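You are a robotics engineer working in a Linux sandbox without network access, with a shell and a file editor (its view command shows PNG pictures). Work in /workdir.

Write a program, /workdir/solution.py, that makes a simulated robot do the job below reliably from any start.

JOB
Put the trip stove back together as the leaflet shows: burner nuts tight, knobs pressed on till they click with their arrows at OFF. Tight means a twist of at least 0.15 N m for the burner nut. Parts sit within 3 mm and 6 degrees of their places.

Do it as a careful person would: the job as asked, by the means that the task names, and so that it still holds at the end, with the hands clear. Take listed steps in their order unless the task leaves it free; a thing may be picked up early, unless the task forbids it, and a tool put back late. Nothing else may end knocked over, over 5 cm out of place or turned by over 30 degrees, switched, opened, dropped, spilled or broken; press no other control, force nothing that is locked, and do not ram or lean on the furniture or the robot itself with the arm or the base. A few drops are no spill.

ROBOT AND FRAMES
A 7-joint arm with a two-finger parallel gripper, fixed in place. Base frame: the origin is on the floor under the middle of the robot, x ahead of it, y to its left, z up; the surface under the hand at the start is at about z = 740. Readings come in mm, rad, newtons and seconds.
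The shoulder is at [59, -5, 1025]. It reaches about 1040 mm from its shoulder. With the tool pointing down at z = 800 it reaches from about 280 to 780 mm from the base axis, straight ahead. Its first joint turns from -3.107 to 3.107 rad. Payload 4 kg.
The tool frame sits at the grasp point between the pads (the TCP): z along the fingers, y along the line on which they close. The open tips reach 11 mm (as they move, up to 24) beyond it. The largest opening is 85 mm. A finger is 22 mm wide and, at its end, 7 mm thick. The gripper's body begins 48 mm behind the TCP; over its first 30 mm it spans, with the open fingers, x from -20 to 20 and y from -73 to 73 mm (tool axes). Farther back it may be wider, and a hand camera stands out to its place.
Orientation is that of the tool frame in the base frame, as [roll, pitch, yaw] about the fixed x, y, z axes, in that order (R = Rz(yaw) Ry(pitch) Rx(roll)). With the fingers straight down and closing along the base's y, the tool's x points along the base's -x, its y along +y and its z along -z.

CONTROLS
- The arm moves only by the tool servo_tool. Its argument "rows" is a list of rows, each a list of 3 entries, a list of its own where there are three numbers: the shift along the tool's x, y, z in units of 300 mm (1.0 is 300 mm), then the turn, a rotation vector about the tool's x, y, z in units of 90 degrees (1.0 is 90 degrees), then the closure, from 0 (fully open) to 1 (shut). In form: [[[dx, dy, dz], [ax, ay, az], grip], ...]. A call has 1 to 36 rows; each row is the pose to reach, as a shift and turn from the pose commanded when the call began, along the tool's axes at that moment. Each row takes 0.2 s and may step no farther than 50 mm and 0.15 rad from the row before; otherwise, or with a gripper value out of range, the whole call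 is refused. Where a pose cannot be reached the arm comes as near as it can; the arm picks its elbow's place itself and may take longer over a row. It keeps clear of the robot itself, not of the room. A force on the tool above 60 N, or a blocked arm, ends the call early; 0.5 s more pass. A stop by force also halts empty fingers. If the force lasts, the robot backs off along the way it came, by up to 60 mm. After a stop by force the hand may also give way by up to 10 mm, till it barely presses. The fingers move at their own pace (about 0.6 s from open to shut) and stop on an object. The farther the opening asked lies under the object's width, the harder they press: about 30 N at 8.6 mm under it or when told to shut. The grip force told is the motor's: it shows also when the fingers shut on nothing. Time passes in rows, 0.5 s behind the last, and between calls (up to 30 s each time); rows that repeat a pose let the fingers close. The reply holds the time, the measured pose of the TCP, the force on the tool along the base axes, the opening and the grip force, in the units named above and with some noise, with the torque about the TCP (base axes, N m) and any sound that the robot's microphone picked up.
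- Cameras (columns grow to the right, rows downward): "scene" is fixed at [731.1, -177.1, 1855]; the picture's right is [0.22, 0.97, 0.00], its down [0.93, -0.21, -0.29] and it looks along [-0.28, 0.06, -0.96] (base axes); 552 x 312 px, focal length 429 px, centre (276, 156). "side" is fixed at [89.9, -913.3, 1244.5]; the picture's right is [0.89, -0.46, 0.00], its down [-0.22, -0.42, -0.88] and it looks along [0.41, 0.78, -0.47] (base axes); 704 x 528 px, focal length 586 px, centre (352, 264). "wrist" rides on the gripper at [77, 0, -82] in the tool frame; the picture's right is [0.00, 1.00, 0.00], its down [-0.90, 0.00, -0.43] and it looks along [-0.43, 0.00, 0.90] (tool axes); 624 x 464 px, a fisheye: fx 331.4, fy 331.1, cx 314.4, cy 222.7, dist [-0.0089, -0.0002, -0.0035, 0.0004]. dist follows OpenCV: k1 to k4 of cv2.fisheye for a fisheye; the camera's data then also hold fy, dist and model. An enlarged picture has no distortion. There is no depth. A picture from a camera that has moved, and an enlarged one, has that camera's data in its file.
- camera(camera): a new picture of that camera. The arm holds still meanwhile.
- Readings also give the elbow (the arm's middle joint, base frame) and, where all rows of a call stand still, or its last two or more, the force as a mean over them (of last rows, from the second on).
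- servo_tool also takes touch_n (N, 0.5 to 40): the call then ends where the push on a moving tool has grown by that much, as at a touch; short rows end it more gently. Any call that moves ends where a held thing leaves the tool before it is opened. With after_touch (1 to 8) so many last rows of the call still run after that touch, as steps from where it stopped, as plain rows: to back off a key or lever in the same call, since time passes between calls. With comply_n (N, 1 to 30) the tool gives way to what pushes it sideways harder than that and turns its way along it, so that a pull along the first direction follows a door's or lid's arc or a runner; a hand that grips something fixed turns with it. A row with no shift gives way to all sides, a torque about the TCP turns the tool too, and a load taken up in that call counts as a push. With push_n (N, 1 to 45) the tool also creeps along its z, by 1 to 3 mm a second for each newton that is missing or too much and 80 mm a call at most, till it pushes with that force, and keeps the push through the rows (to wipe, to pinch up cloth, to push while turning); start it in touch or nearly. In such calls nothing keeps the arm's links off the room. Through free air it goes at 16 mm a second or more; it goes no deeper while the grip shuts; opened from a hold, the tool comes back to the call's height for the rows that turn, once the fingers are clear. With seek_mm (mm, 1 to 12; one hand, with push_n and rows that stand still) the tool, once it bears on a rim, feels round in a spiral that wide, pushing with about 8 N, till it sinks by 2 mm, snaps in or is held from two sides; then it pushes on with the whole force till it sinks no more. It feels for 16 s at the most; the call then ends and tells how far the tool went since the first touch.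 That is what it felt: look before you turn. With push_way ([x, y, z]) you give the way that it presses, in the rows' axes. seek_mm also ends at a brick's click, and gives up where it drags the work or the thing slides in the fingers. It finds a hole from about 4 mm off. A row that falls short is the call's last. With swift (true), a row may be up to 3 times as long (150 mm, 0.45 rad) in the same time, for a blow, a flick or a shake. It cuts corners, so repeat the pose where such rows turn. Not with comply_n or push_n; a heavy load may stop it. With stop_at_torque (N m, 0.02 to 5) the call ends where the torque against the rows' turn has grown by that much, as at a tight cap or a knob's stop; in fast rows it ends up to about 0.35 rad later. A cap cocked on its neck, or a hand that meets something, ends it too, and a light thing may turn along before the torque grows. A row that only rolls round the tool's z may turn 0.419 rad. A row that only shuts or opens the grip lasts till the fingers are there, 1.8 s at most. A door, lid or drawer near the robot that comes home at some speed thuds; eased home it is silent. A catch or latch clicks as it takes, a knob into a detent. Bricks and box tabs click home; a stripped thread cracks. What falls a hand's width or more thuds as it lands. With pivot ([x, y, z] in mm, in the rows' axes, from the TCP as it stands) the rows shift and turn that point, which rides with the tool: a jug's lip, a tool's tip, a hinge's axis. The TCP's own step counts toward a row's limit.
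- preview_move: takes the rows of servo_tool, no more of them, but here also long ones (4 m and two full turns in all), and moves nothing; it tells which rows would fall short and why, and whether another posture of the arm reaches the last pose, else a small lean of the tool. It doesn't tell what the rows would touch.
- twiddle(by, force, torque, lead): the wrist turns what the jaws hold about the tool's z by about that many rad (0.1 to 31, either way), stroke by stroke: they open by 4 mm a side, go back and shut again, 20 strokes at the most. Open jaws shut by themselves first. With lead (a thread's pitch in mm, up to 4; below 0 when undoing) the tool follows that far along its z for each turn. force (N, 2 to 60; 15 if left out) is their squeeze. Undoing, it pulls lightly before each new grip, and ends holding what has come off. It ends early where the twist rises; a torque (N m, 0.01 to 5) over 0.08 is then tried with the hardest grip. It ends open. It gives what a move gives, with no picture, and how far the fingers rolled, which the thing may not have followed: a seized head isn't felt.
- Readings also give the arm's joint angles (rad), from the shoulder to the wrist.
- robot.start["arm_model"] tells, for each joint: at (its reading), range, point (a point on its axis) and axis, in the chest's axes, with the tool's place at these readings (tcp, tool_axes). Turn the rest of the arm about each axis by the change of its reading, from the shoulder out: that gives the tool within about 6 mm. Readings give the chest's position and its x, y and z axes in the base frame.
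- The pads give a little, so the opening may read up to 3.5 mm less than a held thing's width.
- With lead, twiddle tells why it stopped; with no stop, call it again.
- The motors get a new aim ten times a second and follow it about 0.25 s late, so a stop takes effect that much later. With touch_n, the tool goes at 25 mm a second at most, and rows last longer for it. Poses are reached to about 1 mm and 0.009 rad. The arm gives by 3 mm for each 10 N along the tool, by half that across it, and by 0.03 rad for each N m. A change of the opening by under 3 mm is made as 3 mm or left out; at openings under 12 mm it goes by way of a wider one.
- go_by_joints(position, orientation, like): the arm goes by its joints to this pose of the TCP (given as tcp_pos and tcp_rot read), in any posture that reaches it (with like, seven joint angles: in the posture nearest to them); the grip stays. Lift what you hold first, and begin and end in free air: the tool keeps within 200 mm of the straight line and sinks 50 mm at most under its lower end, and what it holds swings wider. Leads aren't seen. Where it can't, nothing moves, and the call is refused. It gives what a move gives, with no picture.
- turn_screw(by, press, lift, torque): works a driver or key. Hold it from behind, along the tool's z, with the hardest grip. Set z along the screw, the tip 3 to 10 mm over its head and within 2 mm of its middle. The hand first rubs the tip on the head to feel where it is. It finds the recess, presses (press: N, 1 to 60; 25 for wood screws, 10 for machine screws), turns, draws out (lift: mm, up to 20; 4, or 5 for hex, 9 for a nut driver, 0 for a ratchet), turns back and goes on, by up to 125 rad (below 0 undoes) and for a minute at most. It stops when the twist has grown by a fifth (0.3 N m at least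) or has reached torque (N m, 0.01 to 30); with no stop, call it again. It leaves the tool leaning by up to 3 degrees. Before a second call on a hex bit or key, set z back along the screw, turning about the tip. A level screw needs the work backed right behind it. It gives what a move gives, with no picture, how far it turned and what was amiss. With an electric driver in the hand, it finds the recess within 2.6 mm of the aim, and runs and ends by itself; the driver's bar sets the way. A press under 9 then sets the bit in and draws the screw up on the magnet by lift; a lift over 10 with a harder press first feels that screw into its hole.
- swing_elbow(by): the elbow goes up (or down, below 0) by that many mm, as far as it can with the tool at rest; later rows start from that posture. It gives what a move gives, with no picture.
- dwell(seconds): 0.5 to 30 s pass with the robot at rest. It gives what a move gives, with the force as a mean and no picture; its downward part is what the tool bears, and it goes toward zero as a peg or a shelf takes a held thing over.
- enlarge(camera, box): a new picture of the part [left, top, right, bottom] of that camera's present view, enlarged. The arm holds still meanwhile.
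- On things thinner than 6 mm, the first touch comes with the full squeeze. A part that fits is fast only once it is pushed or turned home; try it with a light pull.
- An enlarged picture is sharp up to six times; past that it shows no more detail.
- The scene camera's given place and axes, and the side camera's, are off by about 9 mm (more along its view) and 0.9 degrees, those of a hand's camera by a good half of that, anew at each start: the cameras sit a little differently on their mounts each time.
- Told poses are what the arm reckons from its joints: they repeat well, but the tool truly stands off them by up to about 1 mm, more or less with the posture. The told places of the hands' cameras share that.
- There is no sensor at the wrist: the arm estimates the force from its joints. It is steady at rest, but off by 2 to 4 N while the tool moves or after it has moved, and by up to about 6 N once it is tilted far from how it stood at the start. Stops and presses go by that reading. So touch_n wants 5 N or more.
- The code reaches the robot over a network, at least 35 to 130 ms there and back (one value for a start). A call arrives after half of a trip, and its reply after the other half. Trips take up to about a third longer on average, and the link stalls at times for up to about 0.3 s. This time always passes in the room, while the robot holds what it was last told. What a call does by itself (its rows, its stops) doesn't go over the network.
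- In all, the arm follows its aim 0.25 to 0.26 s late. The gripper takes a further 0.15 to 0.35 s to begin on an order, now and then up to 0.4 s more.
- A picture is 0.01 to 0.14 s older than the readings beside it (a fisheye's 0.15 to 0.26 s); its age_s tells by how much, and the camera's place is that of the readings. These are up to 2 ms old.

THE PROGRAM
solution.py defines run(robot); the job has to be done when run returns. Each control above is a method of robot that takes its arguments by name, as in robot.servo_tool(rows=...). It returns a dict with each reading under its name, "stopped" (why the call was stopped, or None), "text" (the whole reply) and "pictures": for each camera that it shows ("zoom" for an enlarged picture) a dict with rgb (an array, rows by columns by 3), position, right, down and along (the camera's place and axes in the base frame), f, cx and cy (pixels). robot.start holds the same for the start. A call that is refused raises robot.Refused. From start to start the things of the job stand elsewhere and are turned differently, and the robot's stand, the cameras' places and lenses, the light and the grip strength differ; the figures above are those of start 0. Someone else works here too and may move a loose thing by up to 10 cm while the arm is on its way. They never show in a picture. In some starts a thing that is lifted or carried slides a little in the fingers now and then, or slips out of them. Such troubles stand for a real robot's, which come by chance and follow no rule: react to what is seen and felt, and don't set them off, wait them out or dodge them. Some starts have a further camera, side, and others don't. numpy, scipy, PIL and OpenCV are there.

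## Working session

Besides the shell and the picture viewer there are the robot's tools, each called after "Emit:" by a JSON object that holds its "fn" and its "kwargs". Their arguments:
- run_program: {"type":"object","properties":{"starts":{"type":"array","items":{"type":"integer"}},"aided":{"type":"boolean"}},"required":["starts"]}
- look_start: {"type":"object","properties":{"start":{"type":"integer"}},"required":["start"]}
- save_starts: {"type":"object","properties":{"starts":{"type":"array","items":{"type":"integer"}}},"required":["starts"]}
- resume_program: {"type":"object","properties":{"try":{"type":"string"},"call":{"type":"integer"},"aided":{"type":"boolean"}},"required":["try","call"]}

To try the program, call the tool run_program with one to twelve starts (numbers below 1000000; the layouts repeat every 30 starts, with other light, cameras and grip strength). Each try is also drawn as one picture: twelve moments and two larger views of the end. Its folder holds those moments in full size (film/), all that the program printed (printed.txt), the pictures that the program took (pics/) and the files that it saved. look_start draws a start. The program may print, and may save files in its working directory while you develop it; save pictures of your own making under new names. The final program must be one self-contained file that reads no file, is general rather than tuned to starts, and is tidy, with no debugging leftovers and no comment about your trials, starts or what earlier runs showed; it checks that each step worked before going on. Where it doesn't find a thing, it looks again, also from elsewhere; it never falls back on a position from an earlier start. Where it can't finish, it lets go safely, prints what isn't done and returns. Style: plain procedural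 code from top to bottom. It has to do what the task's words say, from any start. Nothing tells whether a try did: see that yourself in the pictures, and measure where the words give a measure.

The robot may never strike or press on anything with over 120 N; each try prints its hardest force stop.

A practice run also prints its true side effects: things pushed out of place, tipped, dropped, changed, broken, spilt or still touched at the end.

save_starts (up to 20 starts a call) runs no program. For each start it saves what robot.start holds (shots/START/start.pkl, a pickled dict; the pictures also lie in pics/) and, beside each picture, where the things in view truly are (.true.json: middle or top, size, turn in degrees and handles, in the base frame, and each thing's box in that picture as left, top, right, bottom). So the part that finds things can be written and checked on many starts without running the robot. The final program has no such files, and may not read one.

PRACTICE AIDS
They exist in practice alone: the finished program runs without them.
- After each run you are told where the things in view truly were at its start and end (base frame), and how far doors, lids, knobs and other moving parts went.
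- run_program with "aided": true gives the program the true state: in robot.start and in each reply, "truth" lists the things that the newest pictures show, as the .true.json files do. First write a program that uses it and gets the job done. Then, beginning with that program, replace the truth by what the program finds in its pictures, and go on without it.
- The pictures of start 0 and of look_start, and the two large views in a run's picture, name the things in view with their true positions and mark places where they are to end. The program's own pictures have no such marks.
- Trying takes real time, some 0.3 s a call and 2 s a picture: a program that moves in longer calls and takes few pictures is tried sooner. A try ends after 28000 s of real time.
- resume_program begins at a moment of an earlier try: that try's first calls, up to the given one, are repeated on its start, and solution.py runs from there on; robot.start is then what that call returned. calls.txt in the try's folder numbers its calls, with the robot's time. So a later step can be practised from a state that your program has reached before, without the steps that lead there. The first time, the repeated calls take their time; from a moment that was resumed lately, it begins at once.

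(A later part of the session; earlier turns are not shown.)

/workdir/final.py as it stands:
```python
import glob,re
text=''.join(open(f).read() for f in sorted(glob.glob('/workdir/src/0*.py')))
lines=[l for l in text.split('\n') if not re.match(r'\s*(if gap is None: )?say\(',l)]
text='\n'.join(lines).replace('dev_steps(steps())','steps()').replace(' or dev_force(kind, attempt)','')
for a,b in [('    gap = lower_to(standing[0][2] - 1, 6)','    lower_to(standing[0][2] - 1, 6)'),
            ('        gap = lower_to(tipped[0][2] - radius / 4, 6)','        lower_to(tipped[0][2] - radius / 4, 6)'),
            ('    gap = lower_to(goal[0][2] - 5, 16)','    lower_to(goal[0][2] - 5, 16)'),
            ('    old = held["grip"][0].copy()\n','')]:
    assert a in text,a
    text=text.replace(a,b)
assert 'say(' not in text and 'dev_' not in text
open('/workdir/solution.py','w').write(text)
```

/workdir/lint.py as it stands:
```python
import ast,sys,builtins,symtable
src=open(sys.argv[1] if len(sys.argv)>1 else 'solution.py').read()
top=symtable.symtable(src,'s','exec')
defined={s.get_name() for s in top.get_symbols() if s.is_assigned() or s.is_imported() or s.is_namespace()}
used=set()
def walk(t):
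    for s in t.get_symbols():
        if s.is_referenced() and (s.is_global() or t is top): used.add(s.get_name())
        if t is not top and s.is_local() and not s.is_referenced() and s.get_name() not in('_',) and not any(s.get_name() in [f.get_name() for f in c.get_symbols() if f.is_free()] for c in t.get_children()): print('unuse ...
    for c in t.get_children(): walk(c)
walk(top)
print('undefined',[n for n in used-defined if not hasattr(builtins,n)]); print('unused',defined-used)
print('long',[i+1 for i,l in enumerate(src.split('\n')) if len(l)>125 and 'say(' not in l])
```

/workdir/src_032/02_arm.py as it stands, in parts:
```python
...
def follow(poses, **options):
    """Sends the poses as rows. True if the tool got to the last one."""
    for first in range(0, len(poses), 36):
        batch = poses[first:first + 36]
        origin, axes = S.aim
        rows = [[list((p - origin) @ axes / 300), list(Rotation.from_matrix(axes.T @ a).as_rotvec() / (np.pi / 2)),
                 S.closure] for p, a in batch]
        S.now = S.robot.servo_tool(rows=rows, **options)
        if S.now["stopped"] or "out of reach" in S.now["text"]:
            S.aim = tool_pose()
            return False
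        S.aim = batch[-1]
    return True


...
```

View /workdir/v/a.png

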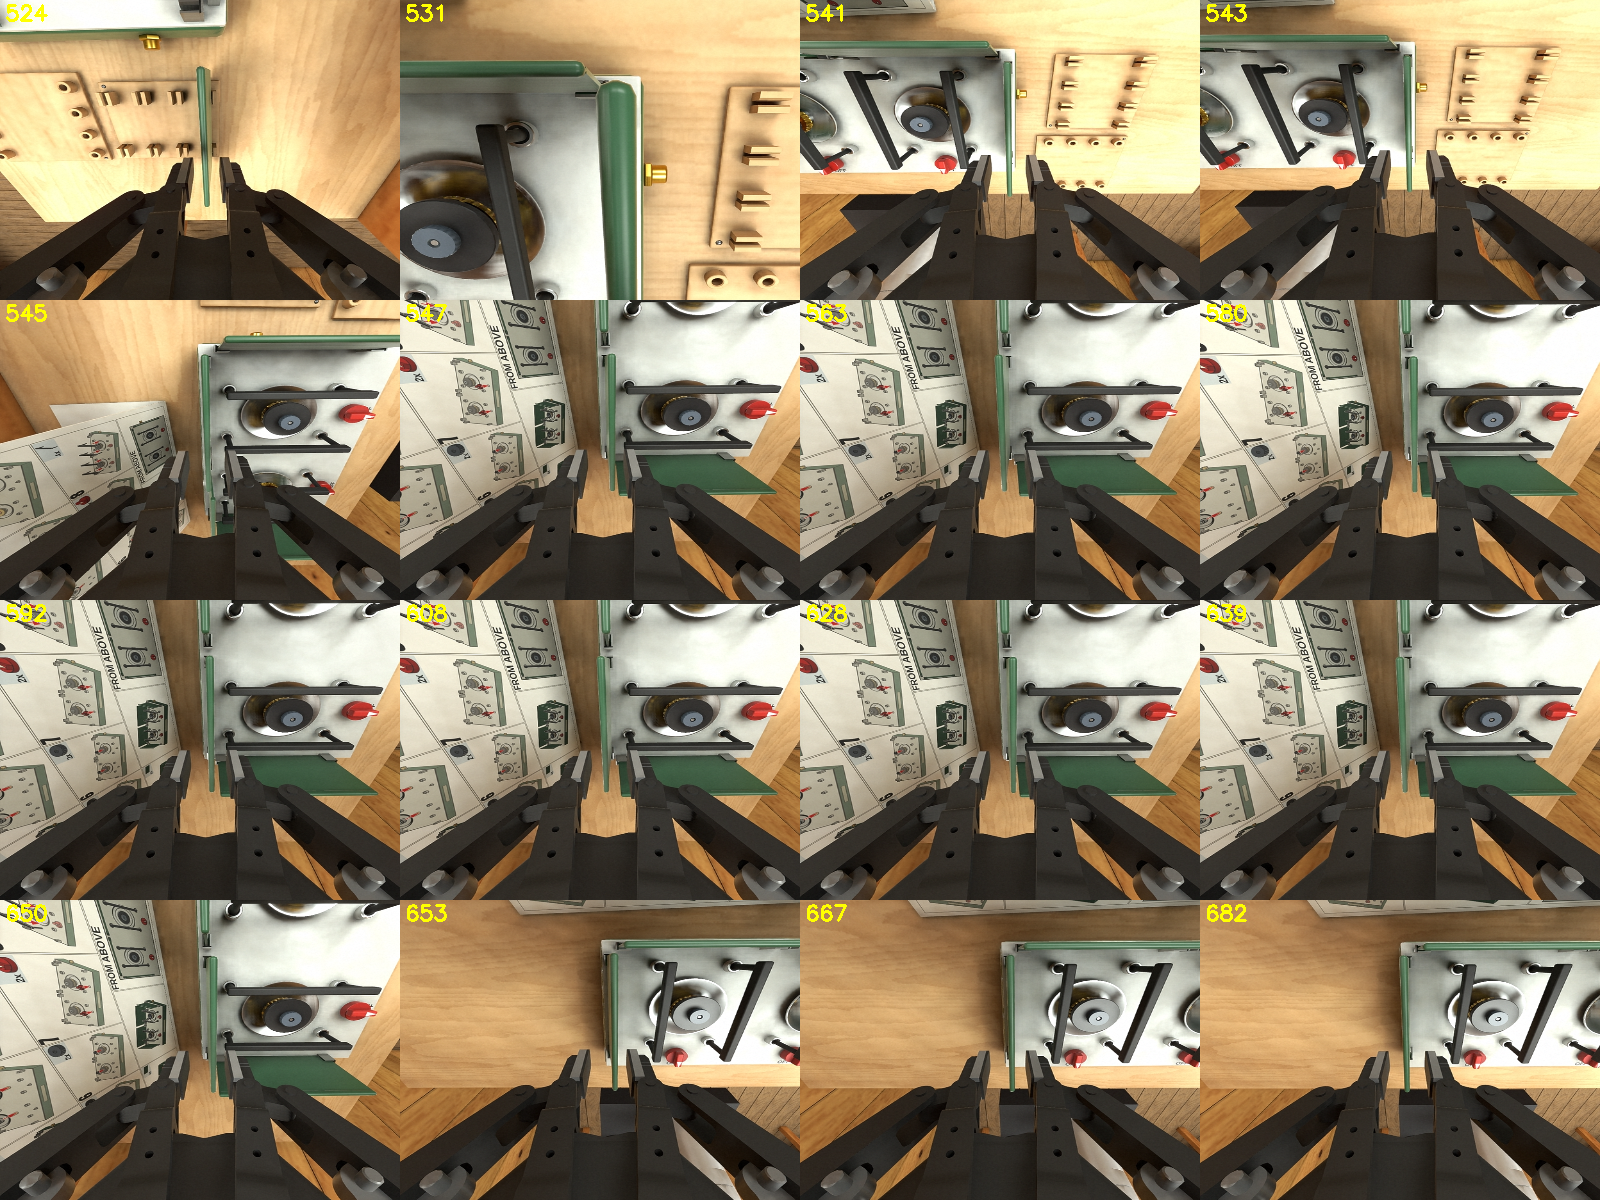

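```bash
cd /workdir && python3 final.py; python3 lint.py | tail -3; diff sol_032.py solution.py; cp solution.py sol_033.py; rm -rf src_033; cp -r src src_033
```

```text
undefined []
unused {'run', 'outline_of'}
long []
631c631
<             KNOB: red > 1.35 and blue > 0.74 or red > 3.5, SCREEN: red < 0.92}.get(kind, grey)
---
>             KNOB: red > 1.35 and blue > 0.74 or red > 3, SCREEN: red < 0.92}.get(kind, grey)
712c712,716
<     return part["score"] - part["distance"] / 1000 + 0.15 * (part["kind"] == PAN)
---
>     """A find counts for little if there are as many clearer ones of its kind elsewhere as the stove still lacks."""
>     clearer = sum(other["kind"] == part["kind"] and other["score"] > part["score"] and not overlap(part, other)
>                   for other in S.loose)
>     surplus = clearer >= missing(part["kind"])
>     return part["score"] - part["distance"] / 1000 + 0.15 * (part["kind"] == PAN) - surplus
```

Emit:
{"fn": "run_program", "kwargs": {"starts": [1034,1036,1037,1038,1039,1040,1041,1042,1043,1044,1045,1046]}}

```text
start 1034: the program ran to its end; ended at 1162 s after 563 calls; force stops 0; side effects: none; picture: runs/034_start1034/film.png
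truly, at the start (base frame, mm): trip stove middle [546.0, -162.0, 792.0], turned -90.0 degrees; drip pan middle [353.0, 144.0, 748.0], turned 145.0 degrees; brass flame ring middle [545.0, 278.0, 744.0], turned 166.0 degrees; copper simmer ring middle [308.0, 323.0, 744.0], turned 154.0 degrees; copper simmer ring middle [322.0, 399.0, 744.0], turned 19.0 degrees; black burner plate middle [333.0, -119.0, 744.0], turned -118.0 degrees; brass flame ring middle [461.0, 341.0, 744.0], turned 5.0 degrees; black burner plate middle [311.0, -258.0, 744.0], turned 113.0 degrees; drip pan middle [710.0, 207.0, 748.0], turned -10.0 degrees; iron grate bar middle [360.0, -432.0, 779.0], turned -90.0 degrees; iron grate bar middle [360.0, -474.0, 779.0], turned -90.0 degrees; green windscreen middle [521.0, -500.0, 802.0], turned -90.0 degrees; green windscreen middle [475.0, -500.0, 802.0], turned -90.0 degrees; iron grate bar middle [360.0, -516.0, 779.0], turned -90.0 degrees; iron grate bar middle [360.0, -558.0, 779.0], turned -90.0 degrees; green windscreen middle [601.0, -500.0, 802.0], turned -90.0 degrees
truly, at the end (base frame, mm): trip stove middle [546.0, -162.0, 792.0], turned -90.0 degrees; drip pan middle [561.0, -249.0, 803.0], turned 144.0 degrees; brass flame ring middle [561.0, -59.0, 815.0], turned 165.0 degrees; copper simmer ring middle [560.0, -249.0, 823.0], turned 153.0 degrees; copper simmer ring middle [561.0, -59.0, 823.0], turned 18.0 degrees; black burner plate middle [560.0, -249.0, 831.0], turned -120.0 degrees; brass flame ring middle [561.0, -249.0, 815.0], turned 5.0 degrees; black burner plate middle [561.0, -59.0, 831.0], turned 111.0 degrees; drip pan middle [561.0, -59.0, 803.0], turned -10.0 degrees; iron grate bar middle [561.0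, -104.0, 826.0], turned -90.0 degrees; iron grate bar middle [560.0, -204.0, 826.0], turned -90.0 degrees; green windscreen middle [659.0, -57.0, 849.0], turned -90.0 degrees; green windscreen middle [557.0, 46.0, 849.0], turned 0.0 degrees; iron grate bar middle [560.0, -294.0, 826.0], turned -90.0 degrees; iron grate bar middle [561.0, -14.0, 826.0], turned -90.0 degrees; green windscreen middle [555.0, -355.0, 849.0], turned 0.0 degrees
The stove is put together.

start 1036: the program ran to its end; ended at 1063 s after 506 calls; force stops 0; side effects: none; picture: runs/034_start1036/film.png
truly, at the start (base frame, mm): trip stove middle [507.0, -164.0, 792.0], turned -87.0 degrees; drip pan middle [325.0, 186.0, 748.0], turned -79.0 degrees; brass flame ring middle [599.0, 293.0, 744.0], turned 175.0 degrees; copper simmer ring middle [386.0, 294.0, 744.0], turned 161.0 degrees; copper simmer ring middle [630.0, 163.0, 744.0], turned -4.0 degrees; black burner plate middle [309.0, -263.0, 744.0], turned 71.0 degrees; brass flame ring middle [778.0, 72.0, 744.0], turned -138.0 degrees; black burner plate middle [306.0, -116.0, 744.0], turned 60.0 degrees; drip pan middle [473.0, 158.0, 748.0], turned -100.0 degrees; iron grate bar middle [360.0, -432.0, 779.0], turned -90.0 degrees; iron grate bar middle [360.0, -474.0, 779.0], turned -90.0 degrees; green windscreen middle [521.0, -500.0, 802.0], turned -90.0 degrees; green windscreen middle [475.0, -500.0, 802.0], turned -90.0 degrees; iron grate bar middle [360.0, -516.0, 779.0], turned -90.0 degrees; iron grate bar middle [360.0, -558.0, 779.0], turned -90.0 degrees; green windscreen middle [601.0, -500.0, 802.0], turned -90.0 degrees
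truly, at the end (base frame, mm): trip stove middle [507.0, -163.0, 792.0], turned -87.0 degrees; drip pan middle [527.0, -250.0, 803.0], turned -78.0 degrees; brass flame ring middle [526.0, -250.0, 815.0], turned 173.0 degrees; copper simmer ring middle [526.0, -250.0, 823.0], turned 159.0 degrees; copper simmer ring middle [516.0, -60.0, 823.0], turned -28.0 degrees; black burner plate middle [516.0, -60.0, 831.0], turned 68.0 degrees; brass flame ring middle [516.0, -60.0, 815.0], turned -174.0 degrees; black burner plate middle [525.0, -250.0, 831.0], turned 57.0 degrees; drip pan middle [517.0, -60.0, 803.0], turned -100.0 degrees; iron grate bar middle [519.0, -105.0, 826.0], turned -87.0 degrees; iron grate bar middle [524.0, -205.0, 826.0], turned -87.0 degrees; green windscreen middle [615.0, -53.0, 849.0], turned -87.0 degrees; green windscreen middle [507.0, 45.0, 849.0], turned -177.0 degrees; iron grate bar middle [528.0, -295.0, 826.0], turned -87.0 degrees; iron grate bar middle [514.0, -15.0, 826.0], turned -87.0 degrees; green windscreen middle [527.0, -355.0, 849.0], turned -177.0 degrees
The stove is put together.

start 1037: the program ran to its end; ended at 1119 s after 564 calls; force stops 0; side effects: none; picture: runs/034_start1037/film.png
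truly, at the start (base frame, mm): trip stove middle [541.0, -121.0, 792.0], turned -88.0 degrees; drip pan middle [357.0, 186.0, 748.0], turned -156.0 degrees; brass flame ring middle [414.0, 313.0, 744.0], turned 178.0 degrees; copper simmer ring middle [680.0, 309.0, 744.0], turned -6.0 degrees; copper simmer ring middle [350.0, 396.0, 744.0], turned 9.0 degrees; black burner plate middle [349.0, -158.0, 744.0], turned 34.0 degrees; brass flame ring middle [442.0, 441.0, 744.0], turned 142.0 degrees; black burner plate middle [344.0, -301.0, 744.0], turned 163.0 degrees; drip pan middle [523.0, 290.0, 748.0], turned 166.0 degrees; iron grate bar middle [410.0, -382.0, 779.0], turned -90.0 degrees; iron grate bar middle [410.0, -424.0, 779.0], turned -90.0 degrees; green windscreen middle [571.0, -450.0, 802.0], turned -90.0 degrees; green windscreen middle [525.0, -450.0, 802.0], turned -90.0 degrees; iron grate bar middle [410.0, -466.0, 779.0], turned -90.0 degrees; iron grate bar middle [410.0, -508.0, 779.0], turned -90.0 degrees; green windscreen middle [651.0, -450.0, 802.0], turned -90.0 degrees
truly, at the end (base frame, mm): trip stove middle [541.0, -121.0, 792.0], turned -88.0 degrees; drip pan middle [559.0, -207.0, 803.0], turned -156.0 degrees; brass flame ring middle [559.0, -208.0, 815.0], turned 177.0 degrees; copper simmer ring middle [553.0, -18.0, 823.0], turned -8.0 degrees; copper simmer ring middle [559.0, -207.0, 823.0], turned 8.0 degrees; black burner plate middle [558.0, -208.0, 831.0], turned 33.0 degrees; brass flame ring middle [553.0, -17.0, 815.0], turned 141.0 degrees; black burner plate middle [552.0, -18.0, 831.0], turned -153.0 degrees; drip pan middle [554.0, -18.0, 803.0], turned 166.0 degrees; iron grate bar middle [555.0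, -63.0, 826.0], turned -89.0 degrees; iron grate bar middle [557.0, -163.0, 826.0], turned -88.0 degrees; green windscreen middle [652.0, -12.0, 849.0], turned -88.0 degrees; green windscreen middle [546.0, 86.0, 849.0], turned -178.0 degrees; iron grate bar middle [560.0, -252.0, 826.0], turned -88.0 degrees; iron grate bar middle [552.0, 27.0, 826.0], turned -88.0 degrees; green windscreen middle [559.0, -312.0, 849.0], turned -178.0 degrees
The stove is put together.

start 1038: the program ran to its end; ended at 1175 s after 593 calls; force stops 0; side effects: none; picture: runs/034_start1038/film.png
truly, at the start (base frame, mm): trip stove middle [524.0, -91.0, 792.0], turned -91.0 degrees; drip pan middle [356.0, 222.0, 748.0], turned -84.0 degrees; brass flame ring middle [347.0, 355.0, 744.0], turned 35.0 degrees; copper simmer ring middle [615.0, 335.0, 744.0], turned 86.0 degrees; copper simmer ring middle [474.0, 202.0, 744.0], turned 167.0 degrees; black burner plate middle [308.0, -66.0, 744.0], turned -88.0 degrees; brass flame ring middle [471.0, 364.0, 744.0], turned -32.0 degrees; black burner plate middle [306.0, -246.0, 744.0], turned 130.0 degrees; drip pan middle [688.0, 207.0, 748.0], turned -5.0 degrees; iron grate bar middle [360.0, -382.0, 779.0], turned -90.0 degrees; iron grate bar middle [360.0, -424.0, 779.0], turned -90.0 degrees; green windscreen middle [521.0, -450.0, 802.0], turned -90.0 degrees; green windscreen middle [475.0, -450.0, 802.0], turned -90.0 degrees; iron grate bar middle [360.0, -466.0, 779.0], turned -90.0 degrees; iron grate bar middle [360.0, -508.0, 779.0], turned -90.0 degrees; green windscreen middle [601.0, -450.0, 802.0], turned -90.0 degrees
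truly, at the end (base frame, mm): trip stove middle [524.0, -92.0, 792.0], turned -91.0 degrees; drip pan middle [538.0, -179.0, 803.0], turned -84.0 degrees; brass flame ring middle [537.0, -179.0, 815.0], turned 35.0 degrees; copper simmer ring middle [541.0, 11.0, 823.0], turned 84.0 degrees; black burner plate middle [536.0, -179.0, 831.0], turned -90.0 degrees; brass flame ring middle [541.0, 11.0, 815.0], turned -33.0 degrees; black burner plate middle [541.0, 11.0, 831.0], turned 127.0 degrees; drip pan middle [542.0, 11.0, 803.0], turned -5.0 degrees; iron grate bar middle [540.0, -34.0, 826.0], turned -91.0 degrees; iron grate bar middle [538.0, -134.0, 826.0], turned -91.0 degrees; green windscreen middle [638.0, 11.0, 849.0], turned -91.0 degrees; green windscreen middle [539.0, 117.0, 849.0], turned -1.0 degrees; iron grate bar middle [536.0, -224.0, 826.0], turned -91.0 degrees; iron grate bar middle [542.0, 56.0, 826.0], turned -91.0 degrees; green windscreen middle [530.0, -284.0, 849.0], turned -1.0 degrees; green windscreen middle [634.0, -185.0, 849.0], turned -91.0 degrees
The stove is put together.

start 1039: the program ran to its end; ended at 1159 s after 553 calls; force stops 0; side effects: none; picture: runs/034_start1039/film.png
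truly, at the start (base frame, mm): trip stove middle [506.0, -4.0, 792.0], turned -85.0 degrees; drip pan middle [314.0, 341.0, 748.0], turned -87.0 degrees; brass flame ring middle [345.0, 509.0, 744.0], turned -46.0 degrees; copper simmer ring middle [552.0, 438.0, 744.0], turned -18.0 degrees; copper simmer ring middle [555.0, 510.0, 744.0], turned 88.0 degrees; black burner plate middle [313.0, 76.0, 744.0], turned -87.0 degrees; brass flame ring middle [665.0, 461.0, 744.0], turned 129.0 degrees; black burner plate middle [298.0, -63.0, 744.0], turned -62.0 degrees; drip pan middle [459.0, 312.0, 748.0], turned 4.0 degrees; iron grate bar middle [360.0, -282.0, 779.0], turned -90.0 degrees; iron grate bar middle [360.0, -324.0, 779.0], turned -90.0 degrees; green windscreen middle [521.0, -350.0, 802.0], turned -90.0 degrees; green windscreen middle [475.0, -350.0, 802.0], turned -90.0 degrees; iron grate bar middle [360.0, -366.0, 779.0], turned -90.0 degrees; iron grate bar middle [360.0, -408.0, 779.0], turned -90.0 degrees; green windscreen middle [601.0, -350.0, 802.0], turned -90.0 degrees
truly, at the end (base frame, mm): trip stove middle [506.0, -4.0, 792.0], turned -85.0 degrees; drip pan middle [530.0, -89.0, 803.0], turned -87.0 degrees; brass flame ring middle [528.0, -89.0, 815.0], turned -47.0 degrees; copper simmer ring middle [528.0, -89.0, 823.0], turned -53.0 degrees; copper simmer ring middle [511.0, 100.0, 823.0], turned 86.0 degrees; black burner plate middle [529.0, -90.0, 831.0], turned -55.0 degrees; brass flame ring middle [511.0, 100.0, 815.0], turned 117.0 degrees; black burner plate middle [511.0, 100.0, 831.0], turned -63.0 degrees; drip pan middle [511.0, 100.0, 803.0], turned 4.0 degrees; iron grate bar middle [515.0, 55.0, 826.0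], turned -85.0 degrees; iron grate bar middle [525.0, -44.0, 826.0], turned -85.0 degrees; green windscreen middle [607.0, 112.0, 849.0], turned -85.0 degrees; green windscreen middle [497.0, 204.0, 849.0], turned -174.0 degrees; iron grate bar middle [533.0, -135.0, 826.0], turned -84.0 degrees; iron grate bar middle [507.0, 144.0, 826.0], turned -85.0 degrees; green windscreen middle [534.0, -195.0, 849.0], turned -175.0 degrees
A copper ring has left the hand.
The stove is put together.

start 1040: the program ran to its end; ended at 1234 s after 648 calls; force stops 0; side effects: none; picture: runs/034_start1040/film.png
truly, at the start (base frame, mm): trip stove middle [524.0, -114.0, 792.0], turned -86.0 degrees; drip pan middle [303.0, 206.0, 748.0], turned -177.0 degrees; brass flame ring middle [293.0, 394.0, 744.0], turned -33.0 degrees; copper simmer ring middle [339.0, 312.0, 744.0], turned 71.0 degrees; copper simmer ring middle [614.0, 332.0, 744.0], turned 111.0 degrees; black burner plate middle [307.0, -151.0, 744.0], turned -102.0 degrees; brass flame ring middle [508.0, 311.0, 744.0], turned 90.0 degrees; black burner plate middle [289.0, -237.0, 744.0], turned 71.0 degrees; drip pan middle [475.0, 203.0, 748.0], turned -102.0 degrees; iron grate bar middle [360.0, -382.0, 779.0], turned -90.0 degrees; iron grate bar middle [360.0, -424.0, 779.0], turned -90.0 degrees; green windscreen middle [521.0, -450.0, 802.0], turned -90.0 degrees; green windscreen middle [475.0, -450.0, 802.0], turned -90.0 degrees; iron grate bar middle [360.0, -466.0, 779.0], turned -90.0 degrees; iron grate bar middle [360.0, -508.0, 779.0], turned -90.0 degrees; green windscreen middle [601.0, -450.0, 802.0], turned -90.0 degrees
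truly, at the end (base frame, mm): trip stove middle [524.0, -114.0, 792.0], turned -86.0 degrees; drip pan middle [545.0, -199.0, 803.0], turned -163.0 degrees; brass flame ring middle [544.0, -199.0, 815.0], turned -41.0 degrees; copper simmer ring middle [544.0, -199.0, 823.0], turned 70.0 degrees; copper simmer ring middle [532.0, -10.0, 823.0], turned 108.0 degrees; black burner plate middle [544.0, -200.0, 831.0], turned -127.0 degrees; brass flame ring middle [531.0, -10.0, 815.0], turned 89.0 degrees; black burner plate middle [531.0, -10.0, 831.0], turned 69.0 degrees; drip pan middle [533.0, -10.0, 803.0], turned -101.0 degrees; iron grate bar middle [535.0, -55.0, 826.0], turned -86.0 degrees; iron grate bar middle [542.0, -155.0, 826.0], turned -86.0 degrees; green windscreen middle [629.0, -1.0, 849.0], turned -86.0 degrees; green windscreen middle [520.0, 96.0, 849.0], turned -176.0 degrees; iron grate bar middle [548.0, -244.0, 826.0], turned -86.0 degrees; iron grate bar middle [529.0, 35.0, 826.0], turned -87.0 degrees; green windscreen middle [547.0, -306.0, 849.0], turned -176.0 degrees
A drip pan has left the hand.
A drip pan has left the hand.
The stove is put together.

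start 1041: the program ran to its end; ended at 1225 s after 624 calls; force stops 0; side effects: none; picture: runs/034_start1041/film.png
truly, at the start (base frame, mm): trip stove middle [476.0, 249.0, 792.0], turned -47.0 degrees; drip pan middle [147.0, 394.0, 748.0], turned -57.0 degrees; brass flame ring middle [334.0, 674.0, 744.0], turned -55.0 degrees; copper simmer ring middle [220.0, 756.0, 744.0], turned -119.0 degrees; copper simmer ring middle [474.0, 617.0, 744.0], turned -61.0 degrees; black burner plate middle [319.0, 144.0, 744.0], turned 33.0 degrees; brass flame ring middle [94.0, 531.0, 744.0], turned 10.0 degrees; black burner plate middle [484.0, -25.0, 744.0], turned 26.0 degrees; drip pan middle [252.0, 479.0, 748.0], turned -42.0 degrees; iron grate bar middle [595.0, -16.0, 779.0], turned -45.0 degrees; iron grate bar middle [625.0, -45.0, 779.0], turned -45.0 degrees; green windscreen middle [757.0, 50.0, 802.0], turned -45.0 degrees; green windscreen middle [725.0, 18.0, 802.0], turned -45.0 degrees; iron grate bar middle [655.0, -75.0, 779.0], turned -45.0 degrees; iron grate bar middle [684.0, -105.0, 779.0], turned -45.0 degrees; green windscreen middle [814.0, 107.0, 802.0], turned -45.0 degrees
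truly, at the end (base frame, mm): trip stove middle [476.0, 249.0, 792.0], turned -47.0 degrees; drip pan middle [546.0, 196.0, 803.0], turned -66.0 degrees; brass flame ring middle [416.0, 334.0, 815.0], turned -56.0 degrees; copper simmer ring middle [416.0, 334.0, 823.0], turned -143.0 degrees; copper simmer ring middle [546.0, 196.0, 823.0], turned -63.0 degrees; black burner plate middle [546.0, 196.0, 831.0], turned 53.0 degrees; brass flame ring middle [547.0, 196.0, 815.0], turned 4.0 degrees; black burner plate middle [416.0, 333.0, 831.0], turned 58.0 degrees; drip pan middle [416.0, 334.0, 803.0], turned -42.0 degrees; iron grate bar middle [447.0, 301.0, 826.0], turned -47.0 degrees; iron grate bar middle [515.0, 229.0, 826.0], turned -47.0 degrees; green windscreen middle [485.0, 403.0, 849.0], turned -47.0 degrees; green windscreen middle [340.0, 408.0, 849.0], turned 43.0 degrees; iron grate bar middle [577.0, 163.0, 826.0], turned -47.0 degrees; iron grate bar middle [385.0, 367.0, 826.0], turned -47.0 degrees; green windscreen middle [616.0, 117.0, 849.0], turned 43.0 degrees
A drip pan has left the hand.
A brass ring has left the hand.
The stove is put together.

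start 1042: the program ran to its end; ended at 1247 s after 668 calls; force stops 0; side effects: none; picture: runs/034_start1042/film.png
truly, at the start (base frame, mm): trip stove middle [469.0, 309.0, 792.0], turned -43.0 degrees; drip pan middle [102.0, 399.0, 748.0], turned 129.0 degrees; brass flame ring middle [14.0, 487.0, 744.0], turned -54.0 degrees; copper simmer ring middle [281.0, 714.0, 744.0], turned -4.0 degrees; copper simmer ring middle [145.0, 641.0, 744.0], turned 143.0 degrees; black burner plate middle [309.0, 208.0, 744.0], turned -37.0 degrees; brass flame ring middle [-26.0, 576.0, 744.0], turned 136.0 degrees; black burner plate middle [425.0, 61.0, 744.0], turned -149.0 degrees; drip pan middle [196.0, 529.0, 748.0], turned -61.0 degrees; iron grate bar middle [560.0, 20.0, 779.0], turned -45.0 degrees; iron grate bar middle [590.0, -10.0, 779.0], turned -45.0 degrees; green windscreen middle [722.0, 86.0, 802.0], turned -45.0 degrees; green windscreen middle [689.0, 53.0, 802.0], turned -45.0 degrees; iron grate bar middle [619.0, -39.0, 779.0], turned -45.0 degrees; iron grate bar middle [649.0, -69.0, 779.0], turned -45.0 degrees; green windscreen middle [778.0, 142.0, 802.0], turned -45.0 degrees
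truly, at the end (base frame, mm): trip stove middle [469.0, 310.0, 792.0], turned -43.0 degrees; drip pan middle [543.0, 262.0, 803.0], turned 128.0 degrees; brass flame ring middle [542.0, 261.0, 815.0], turned -55.0 degrees; copper simmer ring middle [403.0, 390.0, 823.0], turned -18.0 degrees; copper simmer ring middle [543.0, 261.0, 823.0], turned 145.0 degrees; black burner plate middle [542.0, 261.0, 831.0], turned -39.0 degrees; brass flame ring middle [403.0, 390.0, 815.0], turned 135.0 degrees; black burner plate middle [403.0, 390.0, 831.0], turned -152.0 degrees; drip pan middle [404.0, 390.0, 803.0], turned -61.0 degrees; iron grate bar middle [437.0, 360.0, 826.0], turned -43.0 degrees; iron grate bar middle [510.0, 292.0, 826.0], turned -43.0 degrees; green windscreen middle [467.0, 465.0, 849.0], turned -43.0 degrees; green windscreen middle [323.0, 459.0, 849.0], turned -133.0 degrees; iron grate bar middle [576.0, 231.0, 826.0], turned -43.0 degrees; iron grate bar middle [370.0, 421.0, 826.0], turned -43.0 degrees; green windscreen middle [617.0, 186.0, 849.0], turned -133.0 degrees
The stove is put together.

start 1043: the program ran to its end; ended at 1240 s after 607 calls; force stops 0; side effects: none; picture: runs/034_start1043/film.png
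truly, at the start (base frame, mm): trip stove middle [454.0, 397.0, 792.0], turned -45.0 degrees; drip pan middle [93.0, 493.0, 748.0], turned -54.0 degrees; brass flame ring middle [199.0, 815.0, 744.0], turned 83.0 degrees; copper simmer ring middle [126.0, 679.0, 744.0], turned -129.0 degrees; copper simmer ring middle [198.0, 647.0, 744.0], turned 118.0 degrees; black burner plate middle [350.0, 240.0, 744.0], turned -25.0 degrees; brass flame ring middle [20.0, 578.0, 744.0], turned -114.0 degrees; black burner plate middle [424.0, 144.0, 744.0], turned 116.0 degrees; drip pan middle [362.0, 748.0, 748.0], turned -134.0 degrees; iron grate bar middle [560.0, 91.0, 779.0], turned -45.0 degrees; iron grate bar middle [590.0, 61.0, 779.0], turned -45.0 degrees; green windscreen middle [722.0, 157.0, 802.0], turned -45.0 degrees; green windscreen middle [689.0, 124.0, 802.0], turned -45.0 degrees; iron grate bar middle [619.0, 31.0, 779.0], turned -45.0 degrees; iron grate bar middle [649.0, 2.0, 779.0], turned -45.0 degrees; green windscreen middle [778.0, 213.0, 802.0], turned -45.0 degrees
truly, at the end (base frame, mm): trip stove middle [454.0, 397.0, 792.0], turned -45.0 degrees; drip pan middle [526.0, 345.0, 803.0], turned -55.0 degrees; brass flame ring middle [392.0, 480.0, 815.0], turned 48.0 degrees; copper simmer ring middle [392.0, 480.0, 823.0], turned -132.0 degrees; copper simmer ring middle [526.0, 345.0, 823.0], turned 117.0 degrees; black burner plate middle [526.0, 346.0, 831.0], turned -27.0 degrees; brass flame ring middle [526.0, 345.0, 815.0], turned -115.0 degrees; black burner plate middle [392.0, 480.0, 831.0], turned 117.0 degrees; drip pan middle [392.0, 481.0, 803.0], turned -156.0 degrees; iron grate bar middle [423.0, 448.0, 826.0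], turned -45.0 degrees; iron grate bar middle [494.0, 377.0, 826.0], turned -45.0 degrees; green windscreen middle [459.0, 552.0, 849.0], turned -45.0 degrees; green windscreen middle [314.0, 552.0, 849.0], turned 45.0 degrees; iron grate bar middle [558.0, 314.0, 826.0], turned -45.0 degrees; iron grate bar middle [360.0, 512.0, 826.0], turned -45.0 degrees; green windscreen middle [623.0, 439.0, 784.0], turned -44.0 degrees
A grate bar has left the hand.
Stopped: no loose windscreen was found.
Not mounted: windscreen, windscreen

start 1044: the program ran to its end; ended at 1339 s after 722 calls; force stops 0; side effects: none; picture: runs/034_start1044/film.png
truly, at the start (base frame, mm): trip stove middle [565.0, -11.0, 792.0], turned -92.0 degrees; drip pan middle [381.0, 308.0, 748.0], turned -79.0 degrees; brass flame ring middle [506.0, 279.0, 744.0], turned 3.0 degrees; copper simmer ring middle [700.0, 288.0, 744.0], turned -89.0 degrees; copper simmer ring middle [683.0, 398.0, 744.0], turned -145.0 degrees; black burner plate middle [358.0, 45.0, 744.0], turned -116.0 degrees; brass flame ring middle [578.0, 489.0, 744.0], turned -95.0 degrees; black burner plate middle [372.0, -186.0, 744.0], turned -21.0 degrees; drip pan middle [427.0, 509.0, 748.0], turned 61.0 degrees; iron grate bar middle [410.0, -282.0, 779.0], turned -90.0 degrees; iron grate bar middle [410.0, -324.0, 779.0], turned -90.0 degrees; green windscreen middle [571.0, -350.0, 802.0], turned -90.0 degrees; green windscreen middle [525.0, -350.0, 802.0], turned -90.0 degrees; iron grate bar middle [410.0, -366.0, 779.0], turned -90.0 degrees; iron grate bar middle [410.0, -408.0, 779.0], turned -90.0 degrees; green windscreen middle [651.0, -350.0, 802.0], turned -90.0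 degrees
truly, at the end (base frame, mm): trip stove middle [565.0, -11.0, 792.0], turned -92.0 degrees; drip pan middle [578.0, -99.0, 803.0], turned -79.0 degrees; brass flame ring middle [577.0, -98.0, 815.0], turned -43.0 degrees; copper simmer ring middle [578.0, -99.0, 823.0], turned -62.0 degrees; copper simmer ring middle [583.0, 91.0, 823.0], turned -146.0 degrees; black burner plate middle [577.0, -98.0, 831.0], turned -117.0 degrees; brass flame ring middle [583.0, 92.0, 815.0], turned -96.0 degrees; black burner plate middle [583.0, 91.0, 831.0], turned -34.0 degrees; drip pan middle [584.0, 91.0, 803.0], turned 107.0 degrees; iron grate bar middle [582.0, 46.0, 826.0], turned -92.0 degrees; iron grate bar middle [579.0, -54.0, 826.0], turned -92.0 degrees; green windscreen middle [680.0, 91.0, 849.0], turned -92.0 degrees; green windscreen middle [582.0, 197.0, 849.0], turned -2.0 degrees; iron grate bar middle [576.0, -144.0, 826.0], turned -92.0 degrees; iron grate bar middle [584.0, 136.0, 826.0], turned -92.0 degrees; green windscreen middle [571.0, -204.0, 849.0], turned -2.0 degrees
A drip pan has left the hand.
A copper ring has left the hand.
The stove is put together.

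start 1045: the program ran to its end; ended at 1173 s after 560 calls; force stops 0; side effects: none; picture: runs/034_start1045/film.png
truly, at the start (base frame, mm): trip stove middle [522.0, -71.0, 792.0], turned -91.0 degrees; drip pan middle [400.0, 256.0, 748.0], turned 67.0 degrees; brass flame ring middle [343.0, 454.0, 744.0], turned 61.0 degrees; copper simmer ring middle [625.0, 254.0, 744.0], turned -88.0 degrees; copper simmer ring middle [525.0, 452.0, 744.0], turned 176.0 degrees; black burner plate middle [321.0, -215.0, 744.0], turned -52.0 degrees; brass flame ring middle [283.0, 336.0, 744.0], turned -80.0 degrees; black burner plate middle [293.0, -106.0, 744.0], turned 168.0 degrees; drip pan middle [662.0, 407.0, 748.0], turned 75.0 degrees; iron grate bar middle [360.0, -332.0, 779.0], turned -90.0 degrees; iron grate bar middle [360.0, -374.0, 779.0], turned -90.0 degrees; green windscreen middle [521.0, -400.0, 802.0], turned -90.0 degrees; green windscreen middle [475.0, -400.0, 802.0], turned -90.0 degrees; iron grate bar middle [360.0, -416.0, 779.0], turned -90.0 degrees; iron grate bar middle [360.0, -458.0, 779.0], turned -90.0 degrees; green windscreen middle [601.0, -400.0, 802.0], turned -90.0 degrees
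truly, at the end (base frame, mm): trip stove middle [522.0, -71.0, 792.0], turned -91.0 degrees; drip pan middle [535.0, -158.0, 803.0], turned 98.0 degrees; brass flame ring middle [538.0, 32.0, 815.0], turned 60.0 degrees; copper simmer ring middle [534.0, -158.0, 823.0], turned -89.0 degrees; copper simmer ring middle [539.0, 32.0, 823.0], turned 173.0 degrees; black burner plate middle [538.0, 32.0, 831.0], turned -55.0 degrees; brass flame ring middle [535.0, -158.0, 815.0], turned -80.0 degrees; black burner plate middle [534.0, -158.0, 831.0], turned 165.0 degrees; drip pan middle [538.0, 32.0, 803.0], turned 75.0 degrees; iron grate bar middle [537.0, -13.0, 826.0], turned -91.0 degrees; iron grate bar middle [535.0, -113.0, 826.0], turned -91.0 degrees; green windscreen middle [636.0, 32.0, 849.0], turned -91.0 degrees; green windscreen middle [536.0, 137.0, 849.0], turned -1.0 degrees; iron grate bar middle [534.0, -203.0, 826.0], turned -91.0 degrees; iron grate bar middle [539.0, 77.0, 826.0], turned -91.0 degrees; green windscreen middle [528.0, -262.0, 849.0], turned -1.0 degrees
A burner nut has left the hand.
The stove is put together.

start 1046: the program ran to its end; ended at 1143 s after 540 calls; force stops 0; side effects: none; picture: runs/034_start1046/film.png
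truly, at the start (base frame, mm): trip stove middle [512.0, -160.0, 792.0], turned -85.0 degrees; drip pan middle [331.0, 146.0, 748.0], turned 88.0 degrees; brass flame ring middle [440.0, 326.0, 744.0], turned -135.0 degrees; copper simmer ring middle [302.0, 363.0, 744.0], turned -142.0 degrees; copper simmer ring middle [739.0, 259.0, 744.0], turned -29.0 degrees; black burner plate middle [293.0, -343.0, 744.0], turned -52.0 degrees; brass flame ring middle [326.0, 249.0, 744.0], turned -82.0 degrees; black burner plate middle [300.0, -221.0, 744.0], turned 74.0 degrees; drip pan middle [470.0, 203.0, 748.0], turned -101.0 degrees; iron grate bar middle [360.0, -432.0, 779.0], turned -90.0 degrees; iron grate bar middle [360.0, -474.0, 779.0], turned -90.0 degrees; green windscreen middle [521.0, -500.0, 802.0], turned -90.0 degrees; green windscreen middle [475.0, -500.0, 802.0], turned -90.0 degrees; iron grate bar middle [360.0, -516.0, 779.0], turned -90.0 degrees; iron grate bar middle [360.0, -558.0, 779.0], turned -90.0 degrees; green windscreen middle [601.0, -500.0, 802.0], turned -90.0 degrees
truly, at the end (base frame, mm): trip stove middle [512.0, -161.0, 792.0], turned -85.0 degrees; drip pan middle [535.0, -246.0, 803.0], turned 88.0 degrees; brass flame ring middle [517.0, -57.0, 815.0], turned -136.0 degrees; copper simmer ring middle [535.0, -246.0, 823.0], turned -144.0 degrees; copper simmer ring middle [517.0, -57.0, 823.0], turned -31.0 degrees; black burner plate middle [516.0, -57.0, 831.0], turned -90.0 degrees; brass flame ring middle [535.0, -246.0, 815.0], turned -83.0 degrees; black burner plate middle [534.0, -246.0, 831.0], turned 71.0 degrees; drip pan middle [518.0, -57.0, 803.0], turned -100.0 degrees; iron grate bar middle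 [521.0, -102.0, 826.0], turned -85.0 degrees; iron grate bar middle [531.0, -201.0, 826.0], turned -85.0 degrees; green windscreen middle [615.0, -45.0, 849.0], turned -85.0 degrees; green windscreen middle [503.0, 47.0, 849.0], turned -175.0 degrees; iron grate bar middle [539.0, -291.0, 826.0], turned -85.0 degrees; iron grate bar middle [513.0, -12.0, 826.0], turned -85.0 degrees; green windscreen middle [540.0, -352.0, 849.0], turned -175.0 degrees
The stove is put together.
```

View /workdir/runs/034_start1043/film.png

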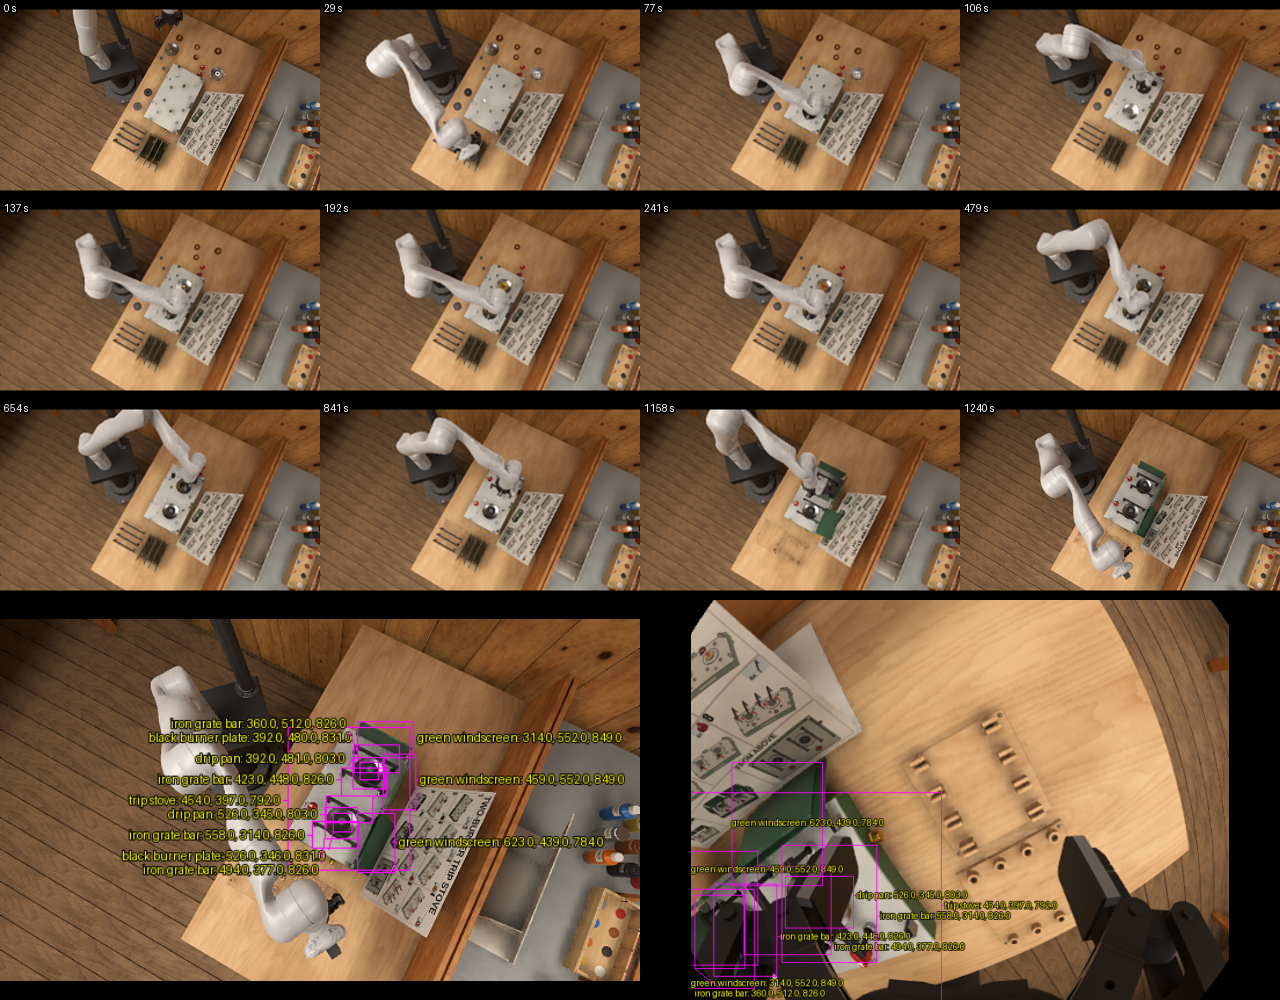

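```bash
cd /workdir; cat runs/034_start1043/printed.txt; ls runs/034_start1043/pics/*.png | tail -60 | xargs -n1 basename | tr '\n' ' '; echo; tail -150 runs/034_start1043/calls.txt | sed 's/servo_tool/s/' | tr '\n' ';'
```

```text
A grate bar has left the hand.
Stopped: no loose windscreen was found.
Not mounted: windscreen, windscreen
376_zoom.png 384_wrist.png 385_zoom.png 394_zoom.png 396_zoom.png 403_wrist.png 404_zoom.png 415_zoom.png 417_zoom.png 419_zoom.png 421_zoom.png 430_wrist.png 431_zoom.png 440_zoom.png 442_zoom.png 444_zoom.png 446_zoom.png 458_zoom.png 460_zoom.png 463_zoom.png 465_zoom.png 474_wrist.png 475_zoom.png 487_zoom.png 489_zoom.png 497_wrist.png 498_zoom.png 506_zoom.png 508_zoom.png 520_wrist.png 521_zoom.png 533_zoom.png 536_zoom.png 548_zoom.png 550_wrist.png 551_zoom.png 564_zoom.png 566_zoom.png 568_zoom.png 571_zoom.png 582_wrist.png 583_zoom.png 600_zoom.png 602_zoom.png 616_zoom.png 618_zoom.png 627_zoom.png 629_zoom.png 631_zoom.png 633_wrist.png 635_wrist.png 637_wrist.png 639_wrist.png 641_wrist.png 643_wrist.png 645_wrist.png 648_wrist.png 650_wrist.png 652_wrist.png 654_wrist.png 
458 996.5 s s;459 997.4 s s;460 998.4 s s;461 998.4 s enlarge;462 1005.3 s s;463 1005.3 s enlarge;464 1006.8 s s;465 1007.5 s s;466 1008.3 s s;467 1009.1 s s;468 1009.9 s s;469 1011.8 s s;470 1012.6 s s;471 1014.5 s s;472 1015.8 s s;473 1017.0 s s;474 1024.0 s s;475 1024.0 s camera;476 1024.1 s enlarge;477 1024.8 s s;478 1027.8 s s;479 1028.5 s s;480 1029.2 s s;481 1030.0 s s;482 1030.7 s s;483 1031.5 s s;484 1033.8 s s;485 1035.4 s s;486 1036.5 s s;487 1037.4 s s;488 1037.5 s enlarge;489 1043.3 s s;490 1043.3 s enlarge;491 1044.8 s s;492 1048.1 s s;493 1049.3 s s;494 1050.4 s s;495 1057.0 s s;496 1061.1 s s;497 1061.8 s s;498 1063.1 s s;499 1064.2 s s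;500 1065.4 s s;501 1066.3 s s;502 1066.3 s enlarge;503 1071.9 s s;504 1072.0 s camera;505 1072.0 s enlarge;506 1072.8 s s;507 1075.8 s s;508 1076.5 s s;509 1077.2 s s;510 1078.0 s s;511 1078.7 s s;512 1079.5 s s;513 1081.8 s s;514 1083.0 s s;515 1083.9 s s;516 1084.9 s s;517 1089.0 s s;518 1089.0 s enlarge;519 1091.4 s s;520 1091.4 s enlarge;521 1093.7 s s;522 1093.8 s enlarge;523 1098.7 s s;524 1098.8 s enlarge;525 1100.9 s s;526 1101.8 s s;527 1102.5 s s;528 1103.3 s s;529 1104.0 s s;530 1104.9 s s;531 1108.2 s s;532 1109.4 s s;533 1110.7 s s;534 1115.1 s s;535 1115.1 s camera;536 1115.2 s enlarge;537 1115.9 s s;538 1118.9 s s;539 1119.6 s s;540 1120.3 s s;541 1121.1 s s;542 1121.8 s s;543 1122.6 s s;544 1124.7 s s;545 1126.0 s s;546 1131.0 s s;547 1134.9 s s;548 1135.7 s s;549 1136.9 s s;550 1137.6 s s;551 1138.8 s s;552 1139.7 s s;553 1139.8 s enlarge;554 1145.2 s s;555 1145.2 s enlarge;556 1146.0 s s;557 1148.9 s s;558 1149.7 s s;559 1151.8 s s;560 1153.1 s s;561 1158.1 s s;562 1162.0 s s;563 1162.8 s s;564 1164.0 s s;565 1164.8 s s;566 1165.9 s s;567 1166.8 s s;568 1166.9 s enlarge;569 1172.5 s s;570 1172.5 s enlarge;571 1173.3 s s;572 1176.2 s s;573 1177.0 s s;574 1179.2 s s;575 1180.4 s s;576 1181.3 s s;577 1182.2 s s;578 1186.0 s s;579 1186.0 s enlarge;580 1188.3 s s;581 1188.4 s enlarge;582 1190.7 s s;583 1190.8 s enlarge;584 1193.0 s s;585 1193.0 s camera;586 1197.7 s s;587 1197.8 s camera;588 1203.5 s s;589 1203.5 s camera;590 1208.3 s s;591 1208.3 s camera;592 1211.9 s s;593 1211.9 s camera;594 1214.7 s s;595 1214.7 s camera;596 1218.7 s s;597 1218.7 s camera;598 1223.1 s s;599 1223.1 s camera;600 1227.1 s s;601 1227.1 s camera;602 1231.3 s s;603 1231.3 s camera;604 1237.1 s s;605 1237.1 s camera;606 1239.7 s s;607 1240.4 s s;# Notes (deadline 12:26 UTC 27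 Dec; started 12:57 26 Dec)
```

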